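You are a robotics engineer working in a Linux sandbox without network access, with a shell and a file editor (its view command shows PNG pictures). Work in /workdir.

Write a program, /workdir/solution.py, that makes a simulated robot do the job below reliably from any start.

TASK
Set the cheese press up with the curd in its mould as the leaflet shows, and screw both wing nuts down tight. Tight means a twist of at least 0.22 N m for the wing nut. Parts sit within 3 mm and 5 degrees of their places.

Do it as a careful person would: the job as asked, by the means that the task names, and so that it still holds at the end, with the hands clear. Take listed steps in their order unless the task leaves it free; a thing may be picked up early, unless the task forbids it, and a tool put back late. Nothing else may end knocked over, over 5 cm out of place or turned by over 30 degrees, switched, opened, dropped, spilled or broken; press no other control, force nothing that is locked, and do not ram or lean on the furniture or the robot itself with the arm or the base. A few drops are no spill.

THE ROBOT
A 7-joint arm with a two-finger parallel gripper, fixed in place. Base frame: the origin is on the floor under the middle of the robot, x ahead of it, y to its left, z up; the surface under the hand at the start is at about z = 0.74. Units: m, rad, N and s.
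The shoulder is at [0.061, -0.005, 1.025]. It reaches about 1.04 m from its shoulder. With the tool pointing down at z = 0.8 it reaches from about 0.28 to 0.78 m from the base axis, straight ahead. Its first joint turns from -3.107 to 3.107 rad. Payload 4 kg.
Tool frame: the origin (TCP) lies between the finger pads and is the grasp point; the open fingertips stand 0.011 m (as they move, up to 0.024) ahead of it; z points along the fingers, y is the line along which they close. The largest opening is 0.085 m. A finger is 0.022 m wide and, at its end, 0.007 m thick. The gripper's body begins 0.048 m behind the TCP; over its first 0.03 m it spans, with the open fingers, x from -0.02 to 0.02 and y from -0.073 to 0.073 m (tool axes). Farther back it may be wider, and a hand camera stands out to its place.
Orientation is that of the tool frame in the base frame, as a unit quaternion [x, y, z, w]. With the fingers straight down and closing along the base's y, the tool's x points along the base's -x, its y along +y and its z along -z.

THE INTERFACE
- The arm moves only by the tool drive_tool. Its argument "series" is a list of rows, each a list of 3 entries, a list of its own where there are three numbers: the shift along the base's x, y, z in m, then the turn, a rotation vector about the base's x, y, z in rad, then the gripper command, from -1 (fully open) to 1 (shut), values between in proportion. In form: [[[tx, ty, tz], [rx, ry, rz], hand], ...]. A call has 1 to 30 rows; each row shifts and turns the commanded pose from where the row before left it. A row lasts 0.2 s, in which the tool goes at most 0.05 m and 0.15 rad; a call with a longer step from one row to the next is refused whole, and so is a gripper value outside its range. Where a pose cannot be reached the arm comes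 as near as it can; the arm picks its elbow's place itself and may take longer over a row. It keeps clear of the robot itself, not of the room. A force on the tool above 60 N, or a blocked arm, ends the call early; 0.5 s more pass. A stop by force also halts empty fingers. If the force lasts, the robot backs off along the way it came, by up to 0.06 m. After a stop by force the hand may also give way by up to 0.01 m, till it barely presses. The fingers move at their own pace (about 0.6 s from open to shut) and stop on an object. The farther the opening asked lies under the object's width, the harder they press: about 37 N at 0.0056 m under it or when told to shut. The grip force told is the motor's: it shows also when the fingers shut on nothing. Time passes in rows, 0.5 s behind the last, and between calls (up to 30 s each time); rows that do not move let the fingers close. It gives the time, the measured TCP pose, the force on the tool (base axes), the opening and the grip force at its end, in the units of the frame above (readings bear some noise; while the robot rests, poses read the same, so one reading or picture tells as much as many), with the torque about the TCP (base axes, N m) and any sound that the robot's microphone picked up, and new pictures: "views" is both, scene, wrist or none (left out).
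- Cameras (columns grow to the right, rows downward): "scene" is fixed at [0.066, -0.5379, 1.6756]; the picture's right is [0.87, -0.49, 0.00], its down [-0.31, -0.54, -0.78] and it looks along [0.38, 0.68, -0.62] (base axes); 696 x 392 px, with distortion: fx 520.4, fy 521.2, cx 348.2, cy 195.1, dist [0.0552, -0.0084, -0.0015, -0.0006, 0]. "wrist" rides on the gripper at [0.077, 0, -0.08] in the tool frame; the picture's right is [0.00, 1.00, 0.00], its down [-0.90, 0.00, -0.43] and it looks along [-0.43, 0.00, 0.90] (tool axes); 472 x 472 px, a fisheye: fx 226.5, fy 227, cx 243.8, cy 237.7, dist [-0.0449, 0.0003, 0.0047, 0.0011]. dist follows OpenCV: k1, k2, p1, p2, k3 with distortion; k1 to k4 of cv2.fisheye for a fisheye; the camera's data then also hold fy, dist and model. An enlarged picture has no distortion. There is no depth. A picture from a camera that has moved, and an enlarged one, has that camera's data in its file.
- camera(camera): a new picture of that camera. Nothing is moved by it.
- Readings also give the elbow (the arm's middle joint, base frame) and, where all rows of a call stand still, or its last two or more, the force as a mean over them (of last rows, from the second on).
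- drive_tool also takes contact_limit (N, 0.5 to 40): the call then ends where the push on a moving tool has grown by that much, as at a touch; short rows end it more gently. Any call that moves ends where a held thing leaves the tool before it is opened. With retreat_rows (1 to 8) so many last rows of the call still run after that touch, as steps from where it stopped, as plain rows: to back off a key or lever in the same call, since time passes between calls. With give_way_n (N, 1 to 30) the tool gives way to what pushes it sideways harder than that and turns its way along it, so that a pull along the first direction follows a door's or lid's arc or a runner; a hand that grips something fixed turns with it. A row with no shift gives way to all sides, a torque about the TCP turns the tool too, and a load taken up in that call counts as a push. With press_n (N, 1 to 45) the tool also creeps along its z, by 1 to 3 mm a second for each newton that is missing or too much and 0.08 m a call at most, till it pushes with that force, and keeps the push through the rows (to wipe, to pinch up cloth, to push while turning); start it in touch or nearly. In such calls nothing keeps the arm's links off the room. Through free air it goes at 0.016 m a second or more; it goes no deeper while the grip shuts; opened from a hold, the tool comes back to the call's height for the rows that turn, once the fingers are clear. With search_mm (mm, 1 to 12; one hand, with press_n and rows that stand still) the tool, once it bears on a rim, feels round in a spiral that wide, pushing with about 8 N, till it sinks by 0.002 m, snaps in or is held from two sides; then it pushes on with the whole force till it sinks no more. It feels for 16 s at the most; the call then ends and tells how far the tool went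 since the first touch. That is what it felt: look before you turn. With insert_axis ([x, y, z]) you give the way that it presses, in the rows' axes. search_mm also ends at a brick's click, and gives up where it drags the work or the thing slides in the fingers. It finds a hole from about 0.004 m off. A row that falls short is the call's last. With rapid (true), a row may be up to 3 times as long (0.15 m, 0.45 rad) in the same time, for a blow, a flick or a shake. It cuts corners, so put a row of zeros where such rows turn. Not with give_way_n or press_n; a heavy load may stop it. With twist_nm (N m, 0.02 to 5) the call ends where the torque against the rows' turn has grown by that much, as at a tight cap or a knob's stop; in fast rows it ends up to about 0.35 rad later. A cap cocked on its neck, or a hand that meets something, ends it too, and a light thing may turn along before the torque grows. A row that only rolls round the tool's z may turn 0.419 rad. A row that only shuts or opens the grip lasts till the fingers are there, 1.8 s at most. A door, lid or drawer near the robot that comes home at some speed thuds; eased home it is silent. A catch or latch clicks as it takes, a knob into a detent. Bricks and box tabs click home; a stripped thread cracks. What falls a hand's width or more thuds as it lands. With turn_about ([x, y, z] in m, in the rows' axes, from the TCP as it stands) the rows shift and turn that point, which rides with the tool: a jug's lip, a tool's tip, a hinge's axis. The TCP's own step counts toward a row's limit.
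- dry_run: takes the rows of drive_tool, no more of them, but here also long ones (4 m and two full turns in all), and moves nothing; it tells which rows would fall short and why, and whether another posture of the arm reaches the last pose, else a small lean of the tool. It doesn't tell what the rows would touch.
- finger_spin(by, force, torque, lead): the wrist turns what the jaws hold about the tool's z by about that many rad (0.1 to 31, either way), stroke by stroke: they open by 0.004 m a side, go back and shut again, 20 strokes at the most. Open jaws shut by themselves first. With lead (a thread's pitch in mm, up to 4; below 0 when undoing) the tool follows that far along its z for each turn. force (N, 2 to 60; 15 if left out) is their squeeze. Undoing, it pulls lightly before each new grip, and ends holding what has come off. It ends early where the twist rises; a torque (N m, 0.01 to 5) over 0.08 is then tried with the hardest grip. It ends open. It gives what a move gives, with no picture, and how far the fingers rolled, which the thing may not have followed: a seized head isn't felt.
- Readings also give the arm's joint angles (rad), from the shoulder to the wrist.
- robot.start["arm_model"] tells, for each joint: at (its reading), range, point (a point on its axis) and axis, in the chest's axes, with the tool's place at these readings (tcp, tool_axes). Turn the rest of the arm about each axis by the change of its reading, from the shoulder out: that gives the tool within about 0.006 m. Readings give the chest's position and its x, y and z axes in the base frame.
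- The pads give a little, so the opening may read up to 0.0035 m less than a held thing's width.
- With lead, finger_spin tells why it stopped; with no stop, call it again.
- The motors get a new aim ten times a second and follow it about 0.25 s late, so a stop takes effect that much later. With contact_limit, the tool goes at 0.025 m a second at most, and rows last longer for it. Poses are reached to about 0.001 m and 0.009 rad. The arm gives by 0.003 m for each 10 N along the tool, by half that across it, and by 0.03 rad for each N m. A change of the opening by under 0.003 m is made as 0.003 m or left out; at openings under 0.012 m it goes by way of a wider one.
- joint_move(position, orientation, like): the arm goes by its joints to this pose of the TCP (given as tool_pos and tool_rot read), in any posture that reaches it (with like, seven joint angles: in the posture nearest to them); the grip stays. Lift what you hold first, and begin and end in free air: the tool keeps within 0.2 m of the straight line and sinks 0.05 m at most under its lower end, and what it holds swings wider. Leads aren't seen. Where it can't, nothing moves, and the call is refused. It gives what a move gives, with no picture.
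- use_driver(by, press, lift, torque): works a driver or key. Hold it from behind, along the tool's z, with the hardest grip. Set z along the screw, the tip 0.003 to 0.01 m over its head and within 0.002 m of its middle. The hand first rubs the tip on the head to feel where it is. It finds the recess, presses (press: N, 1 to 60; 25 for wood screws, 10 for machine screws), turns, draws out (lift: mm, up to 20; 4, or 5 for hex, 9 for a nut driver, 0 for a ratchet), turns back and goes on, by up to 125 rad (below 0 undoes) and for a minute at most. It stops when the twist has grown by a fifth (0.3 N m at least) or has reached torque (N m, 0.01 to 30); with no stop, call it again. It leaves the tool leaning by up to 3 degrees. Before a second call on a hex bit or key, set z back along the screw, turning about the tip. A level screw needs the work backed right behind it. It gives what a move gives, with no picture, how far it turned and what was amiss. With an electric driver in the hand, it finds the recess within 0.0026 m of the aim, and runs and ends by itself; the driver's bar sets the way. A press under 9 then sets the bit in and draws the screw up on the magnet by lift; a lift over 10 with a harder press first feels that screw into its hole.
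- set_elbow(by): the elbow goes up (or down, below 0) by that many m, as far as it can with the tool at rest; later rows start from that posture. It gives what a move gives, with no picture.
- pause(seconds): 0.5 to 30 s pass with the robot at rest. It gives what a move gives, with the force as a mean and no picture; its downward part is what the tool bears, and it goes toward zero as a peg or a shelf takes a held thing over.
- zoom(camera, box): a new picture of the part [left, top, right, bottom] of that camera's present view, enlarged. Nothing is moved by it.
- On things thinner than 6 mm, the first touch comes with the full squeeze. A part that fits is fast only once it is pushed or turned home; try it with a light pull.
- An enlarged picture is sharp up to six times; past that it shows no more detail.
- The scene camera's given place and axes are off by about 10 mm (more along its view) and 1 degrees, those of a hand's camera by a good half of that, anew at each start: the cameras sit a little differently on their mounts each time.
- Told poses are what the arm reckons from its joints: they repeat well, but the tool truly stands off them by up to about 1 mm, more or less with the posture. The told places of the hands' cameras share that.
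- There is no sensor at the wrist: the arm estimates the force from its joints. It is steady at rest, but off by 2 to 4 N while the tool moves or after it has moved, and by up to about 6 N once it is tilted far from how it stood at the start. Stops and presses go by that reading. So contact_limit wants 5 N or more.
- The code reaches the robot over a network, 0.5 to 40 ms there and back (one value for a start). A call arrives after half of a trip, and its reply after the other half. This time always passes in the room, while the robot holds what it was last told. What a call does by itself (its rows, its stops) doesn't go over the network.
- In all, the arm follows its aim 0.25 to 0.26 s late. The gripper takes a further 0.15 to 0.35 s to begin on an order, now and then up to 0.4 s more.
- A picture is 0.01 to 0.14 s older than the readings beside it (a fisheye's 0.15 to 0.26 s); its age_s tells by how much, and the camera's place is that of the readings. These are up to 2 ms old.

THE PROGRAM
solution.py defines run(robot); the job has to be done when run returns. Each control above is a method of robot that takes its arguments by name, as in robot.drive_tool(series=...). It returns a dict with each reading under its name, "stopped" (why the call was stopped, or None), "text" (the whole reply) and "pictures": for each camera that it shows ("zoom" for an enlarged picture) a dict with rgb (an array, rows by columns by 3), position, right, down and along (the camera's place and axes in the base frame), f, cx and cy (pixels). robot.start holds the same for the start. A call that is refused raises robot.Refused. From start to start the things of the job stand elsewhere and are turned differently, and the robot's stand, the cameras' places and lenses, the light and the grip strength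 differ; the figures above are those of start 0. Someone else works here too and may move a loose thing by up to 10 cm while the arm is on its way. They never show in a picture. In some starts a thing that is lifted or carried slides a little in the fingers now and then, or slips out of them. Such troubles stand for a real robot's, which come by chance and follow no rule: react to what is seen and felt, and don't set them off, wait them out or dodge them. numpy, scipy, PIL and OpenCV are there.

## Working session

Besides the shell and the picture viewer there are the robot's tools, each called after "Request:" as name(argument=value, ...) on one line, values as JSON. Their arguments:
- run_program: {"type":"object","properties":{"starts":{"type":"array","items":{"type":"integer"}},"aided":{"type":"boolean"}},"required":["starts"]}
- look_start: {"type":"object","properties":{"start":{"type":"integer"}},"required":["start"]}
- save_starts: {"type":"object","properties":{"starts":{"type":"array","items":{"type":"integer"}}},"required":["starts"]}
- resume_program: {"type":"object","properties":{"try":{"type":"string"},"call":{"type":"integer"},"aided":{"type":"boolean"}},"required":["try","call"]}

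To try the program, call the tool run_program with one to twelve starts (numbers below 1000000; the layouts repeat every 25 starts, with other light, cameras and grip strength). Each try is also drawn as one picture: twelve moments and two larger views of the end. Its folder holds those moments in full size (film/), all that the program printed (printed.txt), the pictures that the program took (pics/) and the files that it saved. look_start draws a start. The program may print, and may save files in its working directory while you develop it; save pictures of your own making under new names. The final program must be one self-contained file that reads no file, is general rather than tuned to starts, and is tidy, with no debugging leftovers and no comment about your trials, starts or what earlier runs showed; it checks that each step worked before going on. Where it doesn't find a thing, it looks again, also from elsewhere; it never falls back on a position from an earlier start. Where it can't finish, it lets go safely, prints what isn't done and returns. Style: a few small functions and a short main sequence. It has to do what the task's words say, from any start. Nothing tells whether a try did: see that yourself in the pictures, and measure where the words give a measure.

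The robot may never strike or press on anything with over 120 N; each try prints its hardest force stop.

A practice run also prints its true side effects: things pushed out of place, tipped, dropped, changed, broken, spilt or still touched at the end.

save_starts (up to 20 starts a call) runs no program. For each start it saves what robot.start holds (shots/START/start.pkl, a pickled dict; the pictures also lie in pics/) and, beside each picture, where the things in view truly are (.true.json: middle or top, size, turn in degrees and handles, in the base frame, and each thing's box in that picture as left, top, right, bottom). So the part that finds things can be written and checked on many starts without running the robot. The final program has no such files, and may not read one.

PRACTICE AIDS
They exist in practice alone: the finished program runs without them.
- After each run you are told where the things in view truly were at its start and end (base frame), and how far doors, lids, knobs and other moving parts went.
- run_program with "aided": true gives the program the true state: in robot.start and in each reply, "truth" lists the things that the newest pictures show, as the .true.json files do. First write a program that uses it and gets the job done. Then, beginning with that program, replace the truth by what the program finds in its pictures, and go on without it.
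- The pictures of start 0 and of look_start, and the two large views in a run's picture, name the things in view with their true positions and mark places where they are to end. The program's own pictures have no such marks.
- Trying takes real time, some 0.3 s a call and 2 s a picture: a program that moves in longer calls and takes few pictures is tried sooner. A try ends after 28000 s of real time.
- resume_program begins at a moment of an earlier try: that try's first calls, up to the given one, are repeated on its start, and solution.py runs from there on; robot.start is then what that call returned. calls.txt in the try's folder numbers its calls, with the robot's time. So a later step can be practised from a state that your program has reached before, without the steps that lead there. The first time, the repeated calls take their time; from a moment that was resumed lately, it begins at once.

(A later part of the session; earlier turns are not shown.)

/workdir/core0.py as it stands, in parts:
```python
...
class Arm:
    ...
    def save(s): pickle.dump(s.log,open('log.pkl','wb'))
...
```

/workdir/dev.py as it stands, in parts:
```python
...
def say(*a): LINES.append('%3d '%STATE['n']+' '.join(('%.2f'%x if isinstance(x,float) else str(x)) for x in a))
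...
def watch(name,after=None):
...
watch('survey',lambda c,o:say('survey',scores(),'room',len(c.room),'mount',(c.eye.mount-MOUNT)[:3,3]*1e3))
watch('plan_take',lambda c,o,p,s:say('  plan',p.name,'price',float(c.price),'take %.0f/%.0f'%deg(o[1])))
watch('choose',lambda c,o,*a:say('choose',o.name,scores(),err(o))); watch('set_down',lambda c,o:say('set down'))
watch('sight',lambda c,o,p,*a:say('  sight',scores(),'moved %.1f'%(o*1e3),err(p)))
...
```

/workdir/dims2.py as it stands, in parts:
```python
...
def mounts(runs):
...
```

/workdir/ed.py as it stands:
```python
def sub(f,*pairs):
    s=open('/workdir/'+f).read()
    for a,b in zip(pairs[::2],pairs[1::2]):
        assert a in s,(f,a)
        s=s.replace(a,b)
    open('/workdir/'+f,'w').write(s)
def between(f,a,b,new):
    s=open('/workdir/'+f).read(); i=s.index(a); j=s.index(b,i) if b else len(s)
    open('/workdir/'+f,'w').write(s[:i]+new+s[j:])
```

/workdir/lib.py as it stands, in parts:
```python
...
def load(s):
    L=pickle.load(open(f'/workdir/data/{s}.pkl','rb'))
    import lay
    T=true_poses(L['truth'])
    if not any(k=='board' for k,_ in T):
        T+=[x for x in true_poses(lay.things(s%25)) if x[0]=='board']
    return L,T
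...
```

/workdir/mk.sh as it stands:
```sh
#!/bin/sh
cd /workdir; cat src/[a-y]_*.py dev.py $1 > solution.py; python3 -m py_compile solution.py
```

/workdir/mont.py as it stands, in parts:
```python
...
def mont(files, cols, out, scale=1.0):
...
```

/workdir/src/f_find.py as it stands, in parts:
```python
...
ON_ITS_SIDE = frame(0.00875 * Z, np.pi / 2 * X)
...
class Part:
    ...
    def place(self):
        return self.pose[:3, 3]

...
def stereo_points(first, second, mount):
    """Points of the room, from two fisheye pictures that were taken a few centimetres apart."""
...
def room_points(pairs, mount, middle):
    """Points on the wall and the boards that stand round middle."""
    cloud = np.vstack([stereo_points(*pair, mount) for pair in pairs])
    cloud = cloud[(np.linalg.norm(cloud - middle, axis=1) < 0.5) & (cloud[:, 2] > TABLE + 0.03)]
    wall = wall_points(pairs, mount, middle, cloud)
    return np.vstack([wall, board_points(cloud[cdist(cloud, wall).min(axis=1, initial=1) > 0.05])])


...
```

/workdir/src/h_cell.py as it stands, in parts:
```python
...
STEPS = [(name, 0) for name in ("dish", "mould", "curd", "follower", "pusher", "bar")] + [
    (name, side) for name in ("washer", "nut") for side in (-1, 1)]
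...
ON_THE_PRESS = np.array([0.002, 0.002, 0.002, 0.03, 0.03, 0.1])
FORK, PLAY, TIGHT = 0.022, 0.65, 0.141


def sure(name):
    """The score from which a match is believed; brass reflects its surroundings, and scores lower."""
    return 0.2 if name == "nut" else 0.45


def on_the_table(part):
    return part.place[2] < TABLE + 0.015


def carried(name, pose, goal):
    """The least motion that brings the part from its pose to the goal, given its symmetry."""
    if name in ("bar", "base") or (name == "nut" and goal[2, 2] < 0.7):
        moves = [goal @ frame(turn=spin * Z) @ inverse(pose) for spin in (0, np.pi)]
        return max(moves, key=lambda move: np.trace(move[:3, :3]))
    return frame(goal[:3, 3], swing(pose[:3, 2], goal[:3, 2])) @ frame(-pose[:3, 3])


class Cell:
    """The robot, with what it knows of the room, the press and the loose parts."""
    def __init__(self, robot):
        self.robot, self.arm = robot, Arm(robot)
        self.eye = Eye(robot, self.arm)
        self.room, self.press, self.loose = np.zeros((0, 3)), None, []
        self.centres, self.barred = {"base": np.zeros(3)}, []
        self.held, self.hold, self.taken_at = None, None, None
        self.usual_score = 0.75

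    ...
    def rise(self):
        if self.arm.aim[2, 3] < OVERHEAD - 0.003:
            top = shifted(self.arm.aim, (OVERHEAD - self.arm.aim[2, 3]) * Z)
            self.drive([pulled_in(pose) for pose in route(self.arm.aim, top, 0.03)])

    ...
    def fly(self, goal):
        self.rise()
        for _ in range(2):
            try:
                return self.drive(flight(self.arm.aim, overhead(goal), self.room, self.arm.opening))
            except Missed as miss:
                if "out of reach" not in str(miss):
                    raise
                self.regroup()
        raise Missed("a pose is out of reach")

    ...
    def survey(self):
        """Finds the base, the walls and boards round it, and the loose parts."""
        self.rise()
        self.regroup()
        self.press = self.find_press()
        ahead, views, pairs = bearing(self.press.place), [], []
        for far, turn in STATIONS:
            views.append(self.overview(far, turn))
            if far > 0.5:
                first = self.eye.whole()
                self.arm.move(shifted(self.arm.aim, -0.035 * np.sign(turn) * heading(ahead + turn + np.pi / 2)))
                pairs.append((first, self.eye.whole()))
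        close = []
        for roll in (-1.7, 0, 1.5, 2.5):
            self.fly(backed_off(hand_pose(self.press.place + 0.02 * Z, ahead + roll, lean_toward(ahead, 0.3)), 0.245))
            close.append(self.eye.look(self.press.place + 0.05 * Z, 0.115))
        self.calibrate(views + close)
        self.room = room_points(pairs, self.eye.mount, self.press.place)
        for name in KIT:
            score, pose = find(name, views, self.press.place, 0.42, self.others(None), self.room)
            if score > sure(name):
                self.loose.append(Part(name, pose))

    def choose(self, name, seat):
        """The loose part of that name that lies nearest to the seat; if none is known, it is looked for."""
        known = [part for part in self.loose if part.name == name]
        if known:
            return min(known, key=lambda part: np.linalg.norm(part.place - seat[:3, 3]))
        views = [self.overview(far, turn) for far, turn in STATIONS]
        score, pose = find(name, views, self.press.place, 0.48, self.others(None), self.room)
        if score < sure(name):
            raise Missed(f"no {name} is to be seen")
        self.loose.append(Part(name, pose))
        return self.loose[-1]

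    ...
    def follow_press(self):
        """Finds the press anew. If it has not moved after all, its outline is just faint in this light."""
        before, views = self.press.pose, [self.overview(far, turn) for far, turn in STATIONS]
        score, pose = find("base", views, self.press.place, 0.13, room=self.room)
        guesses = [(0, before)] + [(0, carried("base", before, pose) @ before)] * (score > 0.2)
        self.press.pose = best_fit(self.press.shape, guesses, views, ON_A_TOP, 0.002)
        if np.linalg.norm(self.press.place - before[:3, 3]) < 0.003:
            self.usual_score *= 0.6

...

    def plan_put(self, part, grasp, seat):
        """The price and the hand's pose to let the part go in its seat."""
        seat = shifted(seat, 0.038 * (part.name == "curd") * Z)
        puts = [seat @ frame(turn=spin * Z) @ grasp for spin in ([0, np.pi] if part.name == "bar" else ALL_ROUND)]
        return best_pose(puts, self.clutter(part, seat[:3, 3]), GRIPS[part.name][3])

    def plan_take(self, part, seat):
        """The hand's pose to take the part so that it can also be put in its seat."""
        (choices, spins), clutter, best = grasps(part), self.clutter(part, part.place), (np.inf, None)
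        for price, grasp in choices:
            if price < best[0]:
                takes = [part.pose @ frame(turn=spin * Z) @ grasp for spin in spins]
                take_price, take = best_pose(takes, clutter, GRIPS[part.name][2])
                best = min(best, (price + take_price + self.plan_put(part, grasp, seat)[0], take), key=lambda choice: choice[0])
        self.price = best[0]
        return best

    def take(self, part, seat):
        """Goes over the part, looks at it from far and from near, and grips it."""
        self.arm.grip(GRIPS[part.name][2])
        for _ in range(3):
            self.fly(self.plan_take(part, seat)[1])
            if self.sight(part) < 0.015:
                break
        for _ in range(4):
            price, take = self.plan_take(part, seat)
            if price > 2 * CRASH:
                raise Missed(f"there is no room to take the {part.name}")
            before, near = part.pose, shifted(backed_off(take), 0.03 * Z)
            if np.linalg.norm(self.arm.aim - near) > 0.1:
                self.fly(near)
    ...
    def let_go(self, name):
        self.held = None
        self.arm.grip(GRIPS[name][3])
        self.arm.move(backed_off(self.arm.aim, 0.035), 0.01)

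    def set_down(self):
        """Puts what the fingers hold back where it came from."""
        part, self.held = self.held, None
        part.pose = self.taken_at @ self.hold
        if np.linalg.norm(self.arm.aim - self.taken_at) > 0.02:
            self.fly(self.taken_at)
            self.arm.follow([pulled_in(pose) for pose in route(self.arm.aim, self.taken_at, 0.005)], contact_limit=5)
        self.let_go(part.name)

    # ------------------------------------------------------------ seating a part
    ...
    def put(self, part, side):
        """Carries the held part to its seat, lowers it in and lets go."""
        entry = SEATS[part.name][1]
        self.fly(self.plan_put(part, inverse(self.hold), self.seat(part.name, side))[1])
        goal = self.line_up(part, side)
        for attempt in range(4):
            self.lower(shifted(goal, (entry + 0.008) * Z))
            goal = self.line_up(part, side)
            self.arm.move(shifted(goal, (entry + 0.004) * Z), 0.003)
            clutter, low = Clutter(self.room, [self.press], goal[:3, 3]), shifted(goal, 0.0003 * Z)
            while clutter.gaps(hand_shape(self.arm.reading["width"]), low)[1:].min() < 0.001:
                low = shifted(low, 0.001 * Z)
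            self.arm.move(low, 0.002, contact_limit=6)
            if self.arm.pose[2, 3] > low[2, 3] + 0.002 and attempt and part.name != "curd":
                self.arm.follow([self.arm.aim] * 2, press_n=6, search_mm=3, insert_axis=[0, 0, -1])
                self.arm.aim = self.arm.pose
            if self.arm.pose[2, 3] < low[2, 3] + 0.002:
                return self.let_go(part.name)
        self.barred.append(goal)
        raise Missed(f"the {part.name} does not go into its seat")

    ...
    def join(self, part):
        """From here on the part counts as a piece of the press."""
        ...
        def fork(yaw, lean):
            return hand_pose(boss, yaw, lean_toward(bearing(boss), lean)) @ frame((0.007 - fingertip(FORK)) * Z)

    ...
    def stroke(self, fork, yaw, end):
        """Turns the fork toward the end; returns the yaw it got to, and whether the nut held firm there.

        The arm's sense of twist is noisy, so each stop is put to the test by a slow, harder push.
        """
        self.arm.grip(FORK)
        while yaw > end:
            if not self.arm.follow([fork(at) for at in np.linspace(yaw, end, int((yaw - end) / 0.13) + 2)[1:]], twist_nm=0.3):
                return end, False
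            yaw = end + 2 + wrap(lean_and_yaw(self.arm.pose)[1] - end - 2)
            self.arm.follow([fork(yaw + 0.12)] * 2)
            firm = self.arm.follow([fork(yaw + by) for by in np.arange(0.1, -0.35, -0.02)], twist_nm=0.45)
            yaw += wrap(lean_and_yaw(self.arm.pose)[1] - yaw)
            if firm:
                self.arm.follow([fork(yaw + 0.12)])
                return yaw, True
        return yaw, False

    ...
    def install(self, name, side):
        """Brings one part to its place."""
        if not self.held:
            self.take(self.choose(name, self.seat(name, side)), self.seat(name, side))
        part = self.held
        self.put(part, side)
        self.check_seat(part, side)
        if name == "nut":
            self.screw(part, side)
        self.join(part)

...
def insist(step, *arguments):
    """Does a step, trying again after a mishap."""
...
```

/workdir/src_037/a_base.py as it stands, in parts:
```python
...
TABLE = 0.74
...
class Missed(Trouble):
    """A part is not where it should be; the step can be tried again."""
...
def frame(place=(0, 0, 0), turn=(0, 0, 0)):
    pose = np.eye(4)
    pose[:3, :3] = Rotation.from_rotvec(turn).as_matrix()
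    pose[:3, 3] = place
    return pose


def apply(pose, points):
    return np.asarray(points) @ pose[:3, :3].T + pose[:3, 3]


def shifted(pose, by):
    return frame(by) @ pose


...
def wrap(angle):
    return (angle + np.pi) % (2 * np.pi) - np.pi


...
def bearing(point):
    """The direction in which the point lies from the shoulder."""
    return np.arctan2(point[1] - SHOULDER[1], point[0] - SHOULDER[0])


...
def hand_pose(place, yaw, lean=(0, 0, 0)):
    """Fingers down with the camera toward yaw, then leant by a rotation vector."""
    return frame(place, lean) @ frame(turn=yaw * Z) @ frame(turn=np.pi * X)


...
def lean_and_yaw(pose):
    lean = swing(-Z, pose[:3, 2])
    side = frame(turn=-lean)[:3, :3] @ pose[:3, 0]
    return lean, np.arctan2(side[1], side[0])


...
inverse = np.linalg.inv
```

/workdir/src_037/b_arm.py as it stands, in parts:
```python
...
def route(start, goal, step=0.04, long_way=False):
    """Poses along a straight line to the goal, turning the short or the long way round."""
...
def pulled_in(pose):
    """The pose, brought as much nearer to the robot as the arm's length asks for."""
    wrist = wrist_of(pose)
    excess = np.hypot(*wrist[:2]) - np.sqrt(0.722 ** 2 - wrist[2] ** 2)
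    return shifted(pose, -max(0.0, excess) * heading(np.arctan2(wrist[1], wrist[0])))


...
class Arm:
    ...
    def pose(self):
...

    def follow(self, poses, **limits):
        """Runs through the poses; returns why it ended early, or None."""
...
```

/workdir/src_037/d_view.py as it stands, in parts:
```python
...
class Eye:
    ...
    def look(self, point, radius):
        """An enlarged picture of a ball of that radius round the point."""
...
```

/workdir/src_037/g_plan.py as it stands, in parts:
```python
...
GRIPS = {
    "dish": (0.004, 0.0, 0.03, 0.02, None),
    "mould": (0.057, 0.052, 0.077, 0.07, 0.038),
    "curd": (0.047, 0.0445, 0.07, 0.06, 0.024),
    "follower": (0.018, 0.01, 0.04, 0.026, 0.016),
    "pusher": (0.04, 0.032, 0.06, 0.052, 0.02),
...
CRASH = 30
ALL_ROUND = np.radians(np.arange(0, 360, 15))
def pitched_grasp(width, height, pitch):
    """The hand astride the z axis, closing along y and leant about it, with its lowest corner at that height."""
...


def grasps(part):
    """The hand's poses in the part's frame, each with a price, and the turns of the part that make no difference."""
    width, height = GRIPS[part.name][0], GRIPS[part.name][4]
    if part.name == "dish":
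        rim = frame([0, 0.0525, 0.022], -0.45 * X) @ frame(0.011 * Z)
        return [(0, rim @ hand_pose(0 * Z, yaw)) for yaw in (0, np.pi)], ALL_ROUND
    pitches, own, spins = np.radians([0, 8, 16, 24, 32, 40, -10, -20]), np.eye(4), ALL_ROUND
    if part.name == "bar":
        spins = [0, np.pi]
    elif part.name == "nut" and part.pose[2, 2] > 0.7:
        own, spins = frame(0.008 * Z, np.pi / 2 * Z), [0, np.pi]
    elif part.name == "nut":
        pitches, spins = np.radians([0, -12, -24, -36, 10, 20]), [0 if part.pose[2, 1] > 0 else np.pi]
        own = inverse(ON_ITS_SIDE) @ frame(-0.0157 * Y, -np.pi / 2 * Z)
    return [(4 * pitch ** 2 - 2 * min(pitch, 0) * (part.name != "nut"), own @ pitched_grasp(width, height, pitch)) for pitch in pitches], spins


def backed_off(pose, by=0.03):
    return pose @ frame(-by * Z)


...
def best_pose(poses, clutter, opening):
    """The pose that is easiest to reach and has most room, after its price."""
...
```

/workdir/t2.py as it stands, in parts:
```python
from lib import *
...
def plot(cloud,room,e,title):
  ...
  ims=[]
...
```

View /workdir/pics/m.png

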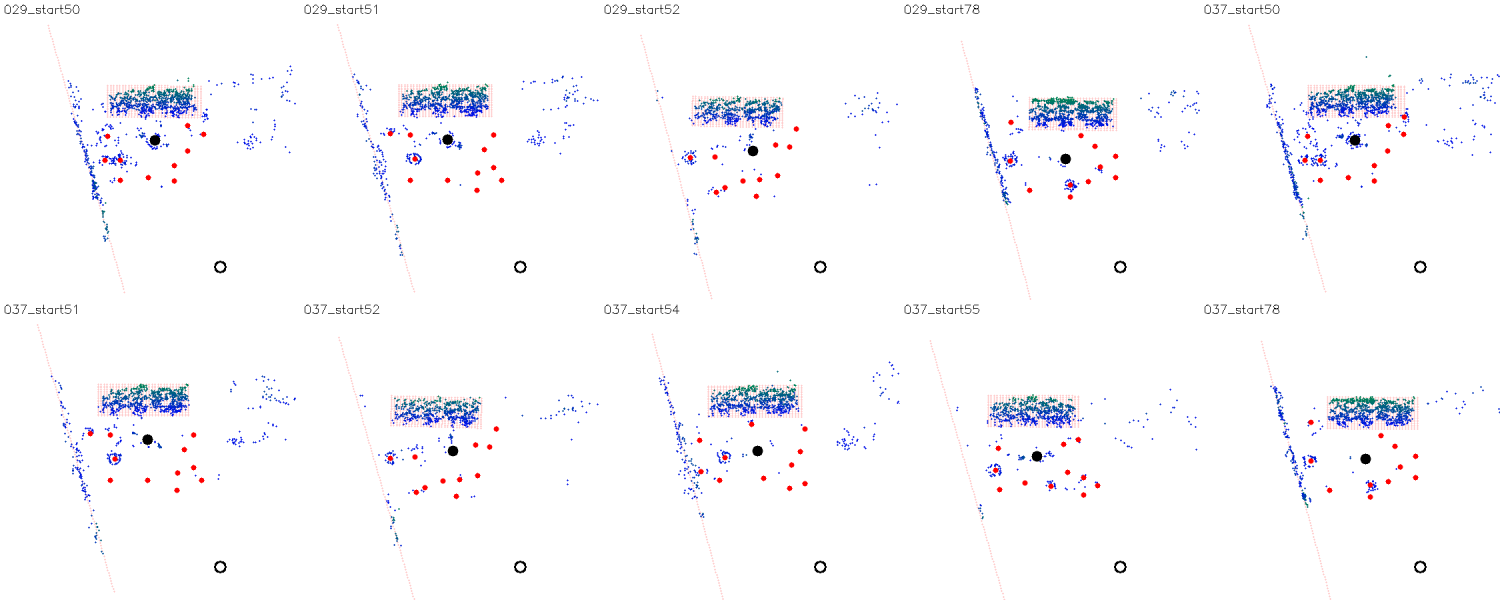

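```bash
cd /workdir && python3 - <<'E'
from ed import *
sub('src/f_find.py','(cloud[:, 2] > TABLE + 0.03)]','(cloud[:, 2] > TABLE + 0.05)]')
between('src/g_plan.py','def grasps(part):','def backed_off(','''def spins_of(name, pose):
    """The turns of a part about its own axis that make no difference at this pose."""
    return [0, np.pi] if name == "bar" or (name == "nut" and pose[2, 2] < 0.7) else ALL_ROUND


def grasps(part, seat):
    """The hand's poses in the part's frame, each with a price.

    A lying nut that is to be stood up is gripped so that the camera will then be on top of the hand.
    """
    width, height = GRIPS[part.name][0], GRIPS[part.name][4]
    if part.name == "dish":
        rim = frame([0, 0.0525, 0.022], -0.45 * X) @ frame(0.011 * Z)
        return [(0, rim @ hand_pose(0 * Z, yaw)) for yaw in (0, np.pi)]
    pitches, frames = [0, 8, 16, 24, 32, 40, -10, -20], [np.eye(4)]
    if part.name == "nut" and part.pose[2, 2] > 0.7:
        frames = [frame(0.008 * Z, np.pi / 2 * Z)]
    elif part.name == "nut":
        frames = [inverse(ON_ITS_SIDE) @ frame(-0.0157 * Y, yaw * Z) for yaw in (-np.pi / 2, np.pi / 2)]
        if seat[2, 2] > 0.7:
            pitches, frames = [0, -12, -24, -36], frames[:1]
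    return [(4 * pitch ** 2 - 2 * min(pitch, 0) * (part.name != "nut"), own @ pitched_grasp(width, height, pitch))
            for pitch in np.radians(pitches) for own in frames]


''')
between('src/h_cell.py','    def plan_put(','    def take(','''    def plan_put(self, part, grasp, seat):
        """The price and the hand's pose to let the part go in its seat."""
        seat = shifted(seat, 0.038 * (part.name == "curd") * Z)
        puts = [seat @ frame(turn=spin * Z) @ grasp for spin in spins_of(part.name, seat)]
        return best_pose(puts, self.clutter(part, seat[:3, 3]), GRIPS[part.name][3])

    def plan_take(self, part, seat):
        """The price and the hand's pose to take the part so that it can also be put in its seat."""
        clutter, best = self.clutter(part, part.place), (np.inf, None)
        spins = [0, np.pi] if part.name in ("bar", "nut") else ALL_ROUND
        for price, grasp in grasps(part, seat):
            if price < best[0]:
                takes = [part.pose @ frame(turn=spin * Z) @ grasp for spin in spins]
                take_price, take = best_pose(takes, clutter, GRIPS[part.name][2])
                best = min(best, (price + take_price + self.plan_put(part, grasp, seat)[0], take), key=lambda choice: choice[0])
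        return best

    def better_spot(self, nut, seat):
        """A pose on the table, where another part has lain, from which an awkward nut is easier to put on; or None."""
        actual, best = nut.pose, (self.plan_take(nut, seat)[0] - AWKWARD, None)
        for spot in [frame(place, yaw * Z) @ ON_ITS_SIDE for place in self.vacant for yaw in ALL_ROUND[::2]]:
            if best[0] > 1:
                nut.pose = spot
                price = self.plan_take(nut, seat)[0]
                nut.pose = actual
                if price < best[0]:
                    best = min(best, (price + self.plan_take(nut, spot)[0] / 4, spot), key=lambda choice: choice[0])
        return best[1]

''')
sub('src/h_cell.py',
'''        self.centres, self.barred = {"base": np.zeros(3)}, []
''','''        self.centres, self.barred, self.vacant = {"base": np.zeros(3)}, [], []
''',
'''FORK, PLAY, TIGHT = 0.022, 0.65, 0.141''','''FORK, PLAY, TIGHT = 0.022, 0.65, 0.141
AWKWARD = 3''',
'''        """The loose part of that name that lies nearest to the seat; if none is known, it is looked for."""''',
'''        """The loose part of that name that is easiest to bring to the seat; if none is known, it is looked for."""''',
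'min(known, key=lambda part: np.linalg.norm(part.place - seat[:3, 3]))','min(known, key=lambda part: self.plan_take(part, seat)[0] + np.linalg.norm(part.place - seat[:3, 3]))',
'''        guesses = [(0, before)] + [(0, carried("base", before, pose) @ before)] * (score > 0.2)
''','''        guesses = [(0, before), (0, carried("base", before, pose) @ before)] if score > 0.2 else [(0, before)]
''',
'''    def set_down(self):
        """Puts what the fingers hold back where it came from."""
        part, self.held = self.held, None
        part.pose = self.taken_at @ self.hold
        if np.linalg.norm(self.arm.aim - self.taken_at) > 0.02:
            self.fly(self.taken_at)
            self.arm.follow([pulled_in(pose) for pose in route(self.arm.aim, self.taken_at, 0.005)], contact_limit=5)
        self.let_go(part.name)
''','''    def set_down(self, spot=None):
        """Puts what the fingers hold on that spot of the table, or back where it came from."""
        goal = self.taken_at if spot is None else self.plan_put(self.held, inverse(self.hold), spot)[1]
        if np.linalg.norm(self.arm.aim - goal) > 0.02:
            self.fly(goal)
            self.arm.follow([pulled_in(pose) for pose in route(self.arm.aim, goal, 0.005)], contact_limit=5)
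        self.held.pose = goal @ self.hold
        self.let_go(self.held.name)
''',
'''        self.fly(self.plan_put(part, inverse(self.hold), self.seat(part.name, side))[1])
''','''        price, goal = self.plan_put(part, inverse(self.hold), self.seat(part.name, side))
        if price > 2 * CRASH:
            self.set_down()
            raise Missed(f"the {part.name} cannot be put in as it is held")
        self.fly(goal)
''',
'''        self.rise()
        views.append(self.eye.look(self.press.place''','''        insist(self.rise)
        views.append(self.eye.look(self.press.place''',
'''            firm = self.arm.follow([fork(yaw + by) for by in np.arange(0.1, -0.35, -0.02)], twist_nm=0.45)
            yaw += wrap(lean_and_yaw(self.arm.pose)[1] - yaw)
            if firm:
                self.arm.follow([fork(yaw + 0.12)])
''','''            why = self.arm.follow([fork(yaw + by) for by in np.arange(0.1, -0.35, -0.02)], twist_nm=0.45)
            yaw += wrap(lean_and_yaw(self.arm.pose)[1] - yaw)
            if "torque" in (why or ""):
                self.arm.follow([fork(yaw + by) for by in (-0.03, -0.06, -0.06, 0.0, 0.12)])
''',
'''        if not self.held:
            self.take(self.choose(name, self.seat(name, side)), self.seat(name, side))
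        part = self.held
''','''        seat = self.seat(name, side)
        part = self.held or self.choose(name, seat)
        if not self.held:
            spot = self.better_spot(part, seat) if name == "nut" and on_the_table(part) else None
            if spot is not None:
                self.take(part, spot)
                self.set_down(spot)
            self.take(part, seat)
''',
'''            if score > sure(name):
                self.loose.append(Part(name, pose))
''','''            if score > sure(name):
                self.loose.append(Part(name, pose))
        self.vacant = [np.r_[part.place[:2], TABLE] for part in self.loose if part.name in ("pusher", "follower", "bar", "mould", "dish")]
''')
sub('dev.py',"watch('plan_take',lambda c,o,p,s:say('  plan',p.name,'price',float(c.price),'take %.0f/%.0f'%deg(o[1])))",
"watch('plan_take',lambda c,o,p,s:STATE['stack'][-1].startswith('take') and say('  plan',p.name,'price',float(o[0]),'take %.0f/%.0f'%deg(o[1])))\nwatch('better_spot',lambda c,o,p,s:o is not None and say('  RELAY',o[:3,3]*100))",
"watch('set_down',lambda c,o:say('set down'))","watch('set_down',lambda c,o,*a:say('set down'))")
E
cat > t5.py <<'E'
"""offline plan check on all layouts"""
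from lib import *
class R: start=dict(tool_pos=[.4,0,1],tool_rot=[0,1,0,0],pictures=dict(wrist=None))
def deg(T): return '%.0f/%.0f'%(np.degrees(np.arccos(-T[2,2])),np.degrees(wrap(lean_and_yaw(T)[1]-bearing(T[:3,3]))))
M=pickle.load(open('data/mounts.pkl','rb'))
def cell_of(s):
    L,T=load(s); c=Cell(R); c.press=Part('base',[P for k,P in T if k=='base'][0]); c.loose=[Part(k,P) for k,P in T if k!='base']
    f=f'data/room{s}.npy'
    if not os.path.exists(f):
        F=[x.get('pic',x) for x in L['fish']]; np.save(f,room_points([F[:2],F[2:]],M[s],c.press.place))
    c.room=np.load(f); c.vacant=[np.r_[p.place[:2],TABLE] for p in c.loose if p.name in ("pusher", "follower", "bar", "mould", "dish")]
    return c
def go(s,shake=None):
    c=cell_of(s); out=[]
    for name,side in STEPS:
        seat=c.seat(name,side); p=c.choose(name,seat); price,take=c.plan_take(p,seat); txt='%s %.1f'%(name[:2],price)
        if name=='nut':
            t=time.time(); spot=c.better_spot(p,seat)
            if spot is not None:
                txt+=' relay(%.1f %s %.0fs)'%(c.plan_take(p,spot)[0],deg(c.plan_take(p,spot)[1]),time.time()-t); p.pose=spot; price,take=c.plan_take(p,seat); txt+=' %.1f'%price
            txt+=' %s>%s'%(deg(take),deg(c.plan_put(p,inverse(p.pose)@take,seat)[1]))
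        out.append(txt); p.pose=seat; c.join(p)
    return '%d room %d | '%(s,len(c.room))+' '.join(out)
if __name__=='__main__':
    from multiprocessing import Pool
    with Pool(4) as P:
        for r in P.imap(go,range(25,38)): print(r,flush=True)
E
nproc; OMP_NUM_THREADS=1 python3 t5.py
```

```text
2multiprocessing.pool.RemoteTraceback: 
"""
Traceback (most recent call last):
  File "/workdir/t5.py", line 14, in go
    c=cell_of(s); out=[]
  File "/workdir/t5.py", line 10, in cell_of
    F=[x.get('pic',x) for x in L['fish']]; np.save(f,room_points([F[:2],F[2:]],M[s],c.press.place))
                                                                               ~^^^
KeyError: 25
"""

The above exception was the direct cause of the following exception:

Traceback (most recent call last):
  File "/workdir/t5.py", line 27, in <module>
    for r in P.imap(go,range(25,38)): print(r,flush=True)
             ~~~~~~^^^^^^^^^^^^^^^^^
KeyError: 25
```

```bash
cd /workdir && python3 -c "
import pickle;M=pickle.load(open('data/mounts.pkl','rb'));print(M.keys());print(list(M.values())[0]);C=pickle.load(open('data/cal.pkl','rb'));print(type(C),C.keys() if isinstance(C,dict) else len(C)); print(list(C.values())[0]); L=pickle.load(open('data/25.pkl','rb'));print(L['fish'][0].keys())"
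```

```text
dict_keys(['016'])
[[-4.27631345e-03 -8.99376895e-01 -4.37153193e-01  7.45235917e-02]
 [ 9.99988081e-01 -4.87596246e-03  2.49490337e-04 -5.23510927e-04]
 [-2.35592840e-03 -4.37146915e-01  8.99387027e-01 -7.58556987e-02]
 [ 0.00000000e+00  0.00000000e+00  0.00000000e+00  1.00000000e+00]]
<class 'dict'> dict_keys([25, 26, 27, 28, 29, 30, 31, 32, 33, 34, 35, 36, 37])
(array([[ 0.37249713, -0.92803335,  0.        ,  0.6312955 ],
       [ 0.92803335,  0.37249713,  0.        ,  0.32727985],
       [ 0.        ,  0.        ,  1.        ,  0.74      ],
       [ 0.        ,  0.        ,  0.        ,  1.        ]]), array([[ 0.02040114, -0.89872601, -0.43803578,  0.07366292],
       [ 0.99978129,  0.02035445,  0.00480235, -0.00255631],
       [ 0.00459999, -0.43803795,  0.89894471, -0.07865084],
       [ 0.        ,  0.        ,  0.        ,  1.        ]]))
dict_keys(['position', 'right', 'down', 'along', 'f', 'cx', 'cy', 'fy', 'dist', 'model', 'age_s', 'rgb'])
```

```bash
cd /workdir && sed -i "s#M=pickle.load(open('data/mounts.pkl','rb'))#M={k:v[1] for k,v in pickle.load(open('data/cal.pkl','rb')).items()}#; s/Pool(4)/Pool(2)/" t5.py && OMP_NUM_THREADS=1 python3 t5.py
```

```text
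25 room 3894 | di 3.2 mo 0.1 cu 5.2 fo 6.0 pu 1.5 ba 2.1 wa 2.8 wa 2.9 nu 2.5 24/-108>66/90 nu 192.5 relay(0.5 20/-109 19s) 0.8 24/-96>66/-56
26 room 3920 | di 4.9 mo 0.4 cu 8.0 fo 6.0 pu 1.1 ba 2.3 wa 2.8 wa 2.9 nu 0.4 12/46>78/81 nu 0.8 24/106>66/-63
27 room 3889 | di 2.1 mo 5.7 cu 5.0 fo 6.0 pu 1.0 ba 2.1 wa 2.7 wa 2.9 nu 7.5 relay(0.7 8/6 3s) 0.3 12/-136>78/69 nu 35.8 relay(35.3 24/-47 43s) 1.2 24/132>66/94
28 room 3900 | di 2.0 mo 1.6 cu 5.1 fo 6.0 pu 1.0 ba 2.3 wa 2.7 wa 6.1 nu 1.3 24/133>66/81 nu 4.9 relay(0.1 0/-35 22s) 1.8 24/-101>66/94
29 room 3660 | di 7.3 mo 0.1 cu 44.0 fo 6.0 pu 48.2 ba 2.1 wa 2.7 wa 2.7 nu 1.7 36/-130>54/75 nu 7.2 relay(0.1 10/-27 13s) 0.8 24/-95>66/88
30 room 3908 | di 6.6 mo 1.3 cu 5.0 fo 6.0 pu 1.0 ba 2.1 wa 2.7 wa 2.6 nu 1.2 24/56>66/80 nu 0.9 12/-33>78/-77
31 room 3900 | di 8.1 mo 0.4 cu 5.0 fo 6.0 pu 1.0 ba 2.1 wa 2.7 wa 43.7 nu 2.3 0/-138>90/77 nu 7.7 relay(0.1 10/-35 31s) 1.3 24/-108>66/-58
32 room 4483 | di 3.4 mo 0.6 cu 5.0 fo 6.0 pu 1.0 ba 2.1 wa 2.7 wa 2.9 nu 2.1 24/88>66/-62 nu 5.3 relay(0.0 0/15 18s) 1.0 12/-126>78/89
33 room 3889 | di 3.3 mo 0.4 cu 5.1 fo 6.0 pu 1.5 ba 2.4 wa 2.9 wa 5.6 nu 0.4 12/-111>78/-57 nu 0.4 0/-34>90/75
34 room 4401 | di 7.1 mo 0.1 cu 5.0 fo 43.9 pu 1.0 ba 53.4 wa 2.7 wa 3.6 nu 1.7 36/144>54/62 nu 0.9 24/-20>66/89
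35 room 3920 | di 4.1 mo 0.1 cu 5.0 fo 6.0 pu 1.0 ba 2.1 wa 2.8 wa 2.6 nu 1.0 24/-10>66/85 nu 2.2 36/-39>54/83
36 room 3300 | di 3.0 mo 0.4 cu 5.0 fo 6.0 pu 1.0 ba 2.1 wa 2.7 wa 2.8 nu 3.1 0/125>90/78 nu 3.5 24/166>66/73
37 room 3889 | di 3.0 mo 1.4 cu 5.4 fo 6.0 pu 1.2 ba 4.0 wa 2.7 wa 3.8 nu 0.5 12/115>78/74 nu 1.1 24/-90>66/79
```

```bash
cd /workdir && cat > t6.py <<'E'
from t5 import *
from t2 import plot
ims=[]
for s in (27,29,31,32,34,36):
    L,T=load(s); F=L['fish']; c=cell_of(s)
    cloud=np.vstack([stereo_points(F[i],F[i+1],M[s]) for i in (0,2)]); cloud=cloud[cloud[:,2]>.79]
    e=dict(press=[c.press.pose],loose=[(p.name,p.pose) for p in c.loose]); room=c.room
    if s==34:
        Rm=frame(turn=np.pi/2*Z); cloud=apply(Rm,cloud); room=apply(Rm,room); e=dict(press=[Rm@c.press.pose],loose=[(p.name,Rm@p.pose) for p in c.loose])
    ims.append(plot(cloud,room,e,str(s))); print(s,len(cloud),[np.round(f['position'],3).tolist() for f in F])
mont(ims,3,'pics/m.png')
E
python3 t6.py
```

```text
27 543 [[0.652, 0.188, 1.176], [0.64, 0.215, 1.177], [0.482, 0.455, 1.177], [0.502, 0.435, 1.177]]
29 542 [[0.658, 0.167, 1.176], [0.649, 0.194, 1.177], [0.495, 0.441, 1.176], [0.517, 0.419, 1.177]]
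31 1205 [[0.634, 0.23, 1.177], [0.624, 0.26, 1.177], [0.442, 0.489, 1.175], [0.468, 0.468, 1.176]]
32 809 [[0.667, 0.124, 1.176], [0.66, 0.154, 1.176], [0.526, 0.411, 1.177], [0.545, 0.387, 1.177]]
34 1412 [[0.148, -0.615, 1.176], [0.178, -0.608, 1.176], [0.441, -0.49, 1.177], [0.418, -0.507, 1.176]]
36 112 [[0.644, 0.211, 1.176], [0.633, 0.236, 1.176], [0.461, 0.473, 1.176], [0.486, 0.452, 1.178]]
```

View /workdir/pics/m.png

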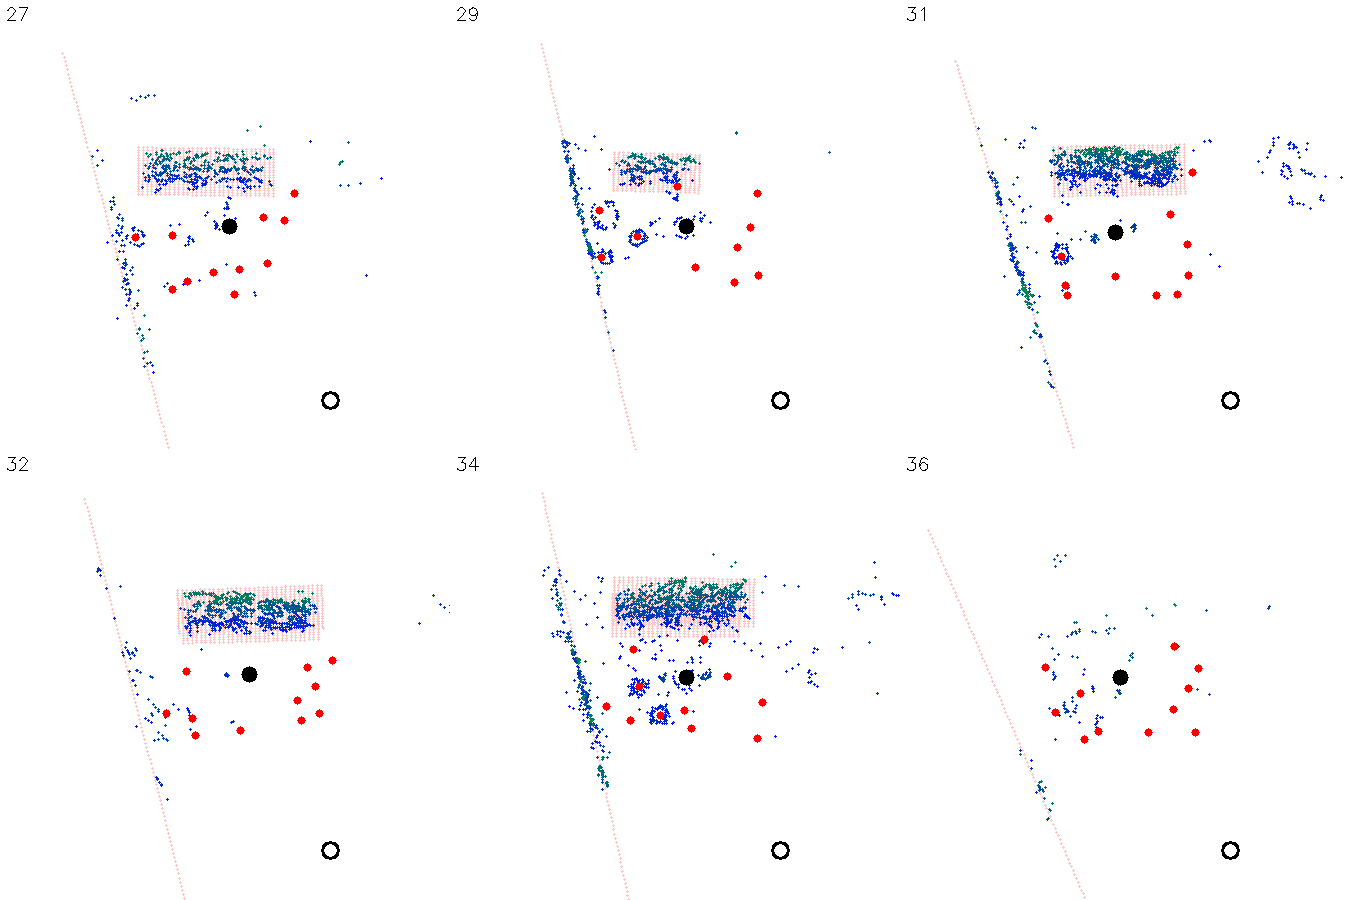

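```bash
cd /workdir && python3 - <<'E'
from ed import *
sub('src/h_cell.py','that is easiest to bring to the seat','that lies nearest to the seat','self.plan_take(part, seat)[0] + np.linalg.norm(part.place - seat[:3, 3])','np.linalg.norm(part.place - seat[:3, 3])',
 'if best[0] > 1:','if best[0] > 1.5:')
E
cat > L.sh <<'E'
#!/bin/sh
# L.sh run-prefix : short digest of logs
for r in /workdir/runs/$1*; do echo "== $(basename $r) calls $(wc -l < $r/calls.txt)"; grep '!!\|STOP\|RELAY\|set down\|ran down\|SEARCH\|follow \|Traceback\|Error\|regroup' $r/log.txt | grep -v 'changed by as much\|torque grew\|^ *[0-9] regroup\|it sank' | sed 's/drive_tool stopped in//; s/; the commanded pose[^[]*//; s/SEARCH.*/SEARCH/; s/ran down \(True\|False\).*/ran down \1/' | cut -c1-${W:-170}; done
E
chmod +x L.sh; ./mk.sh
```

```text
(no output)
```

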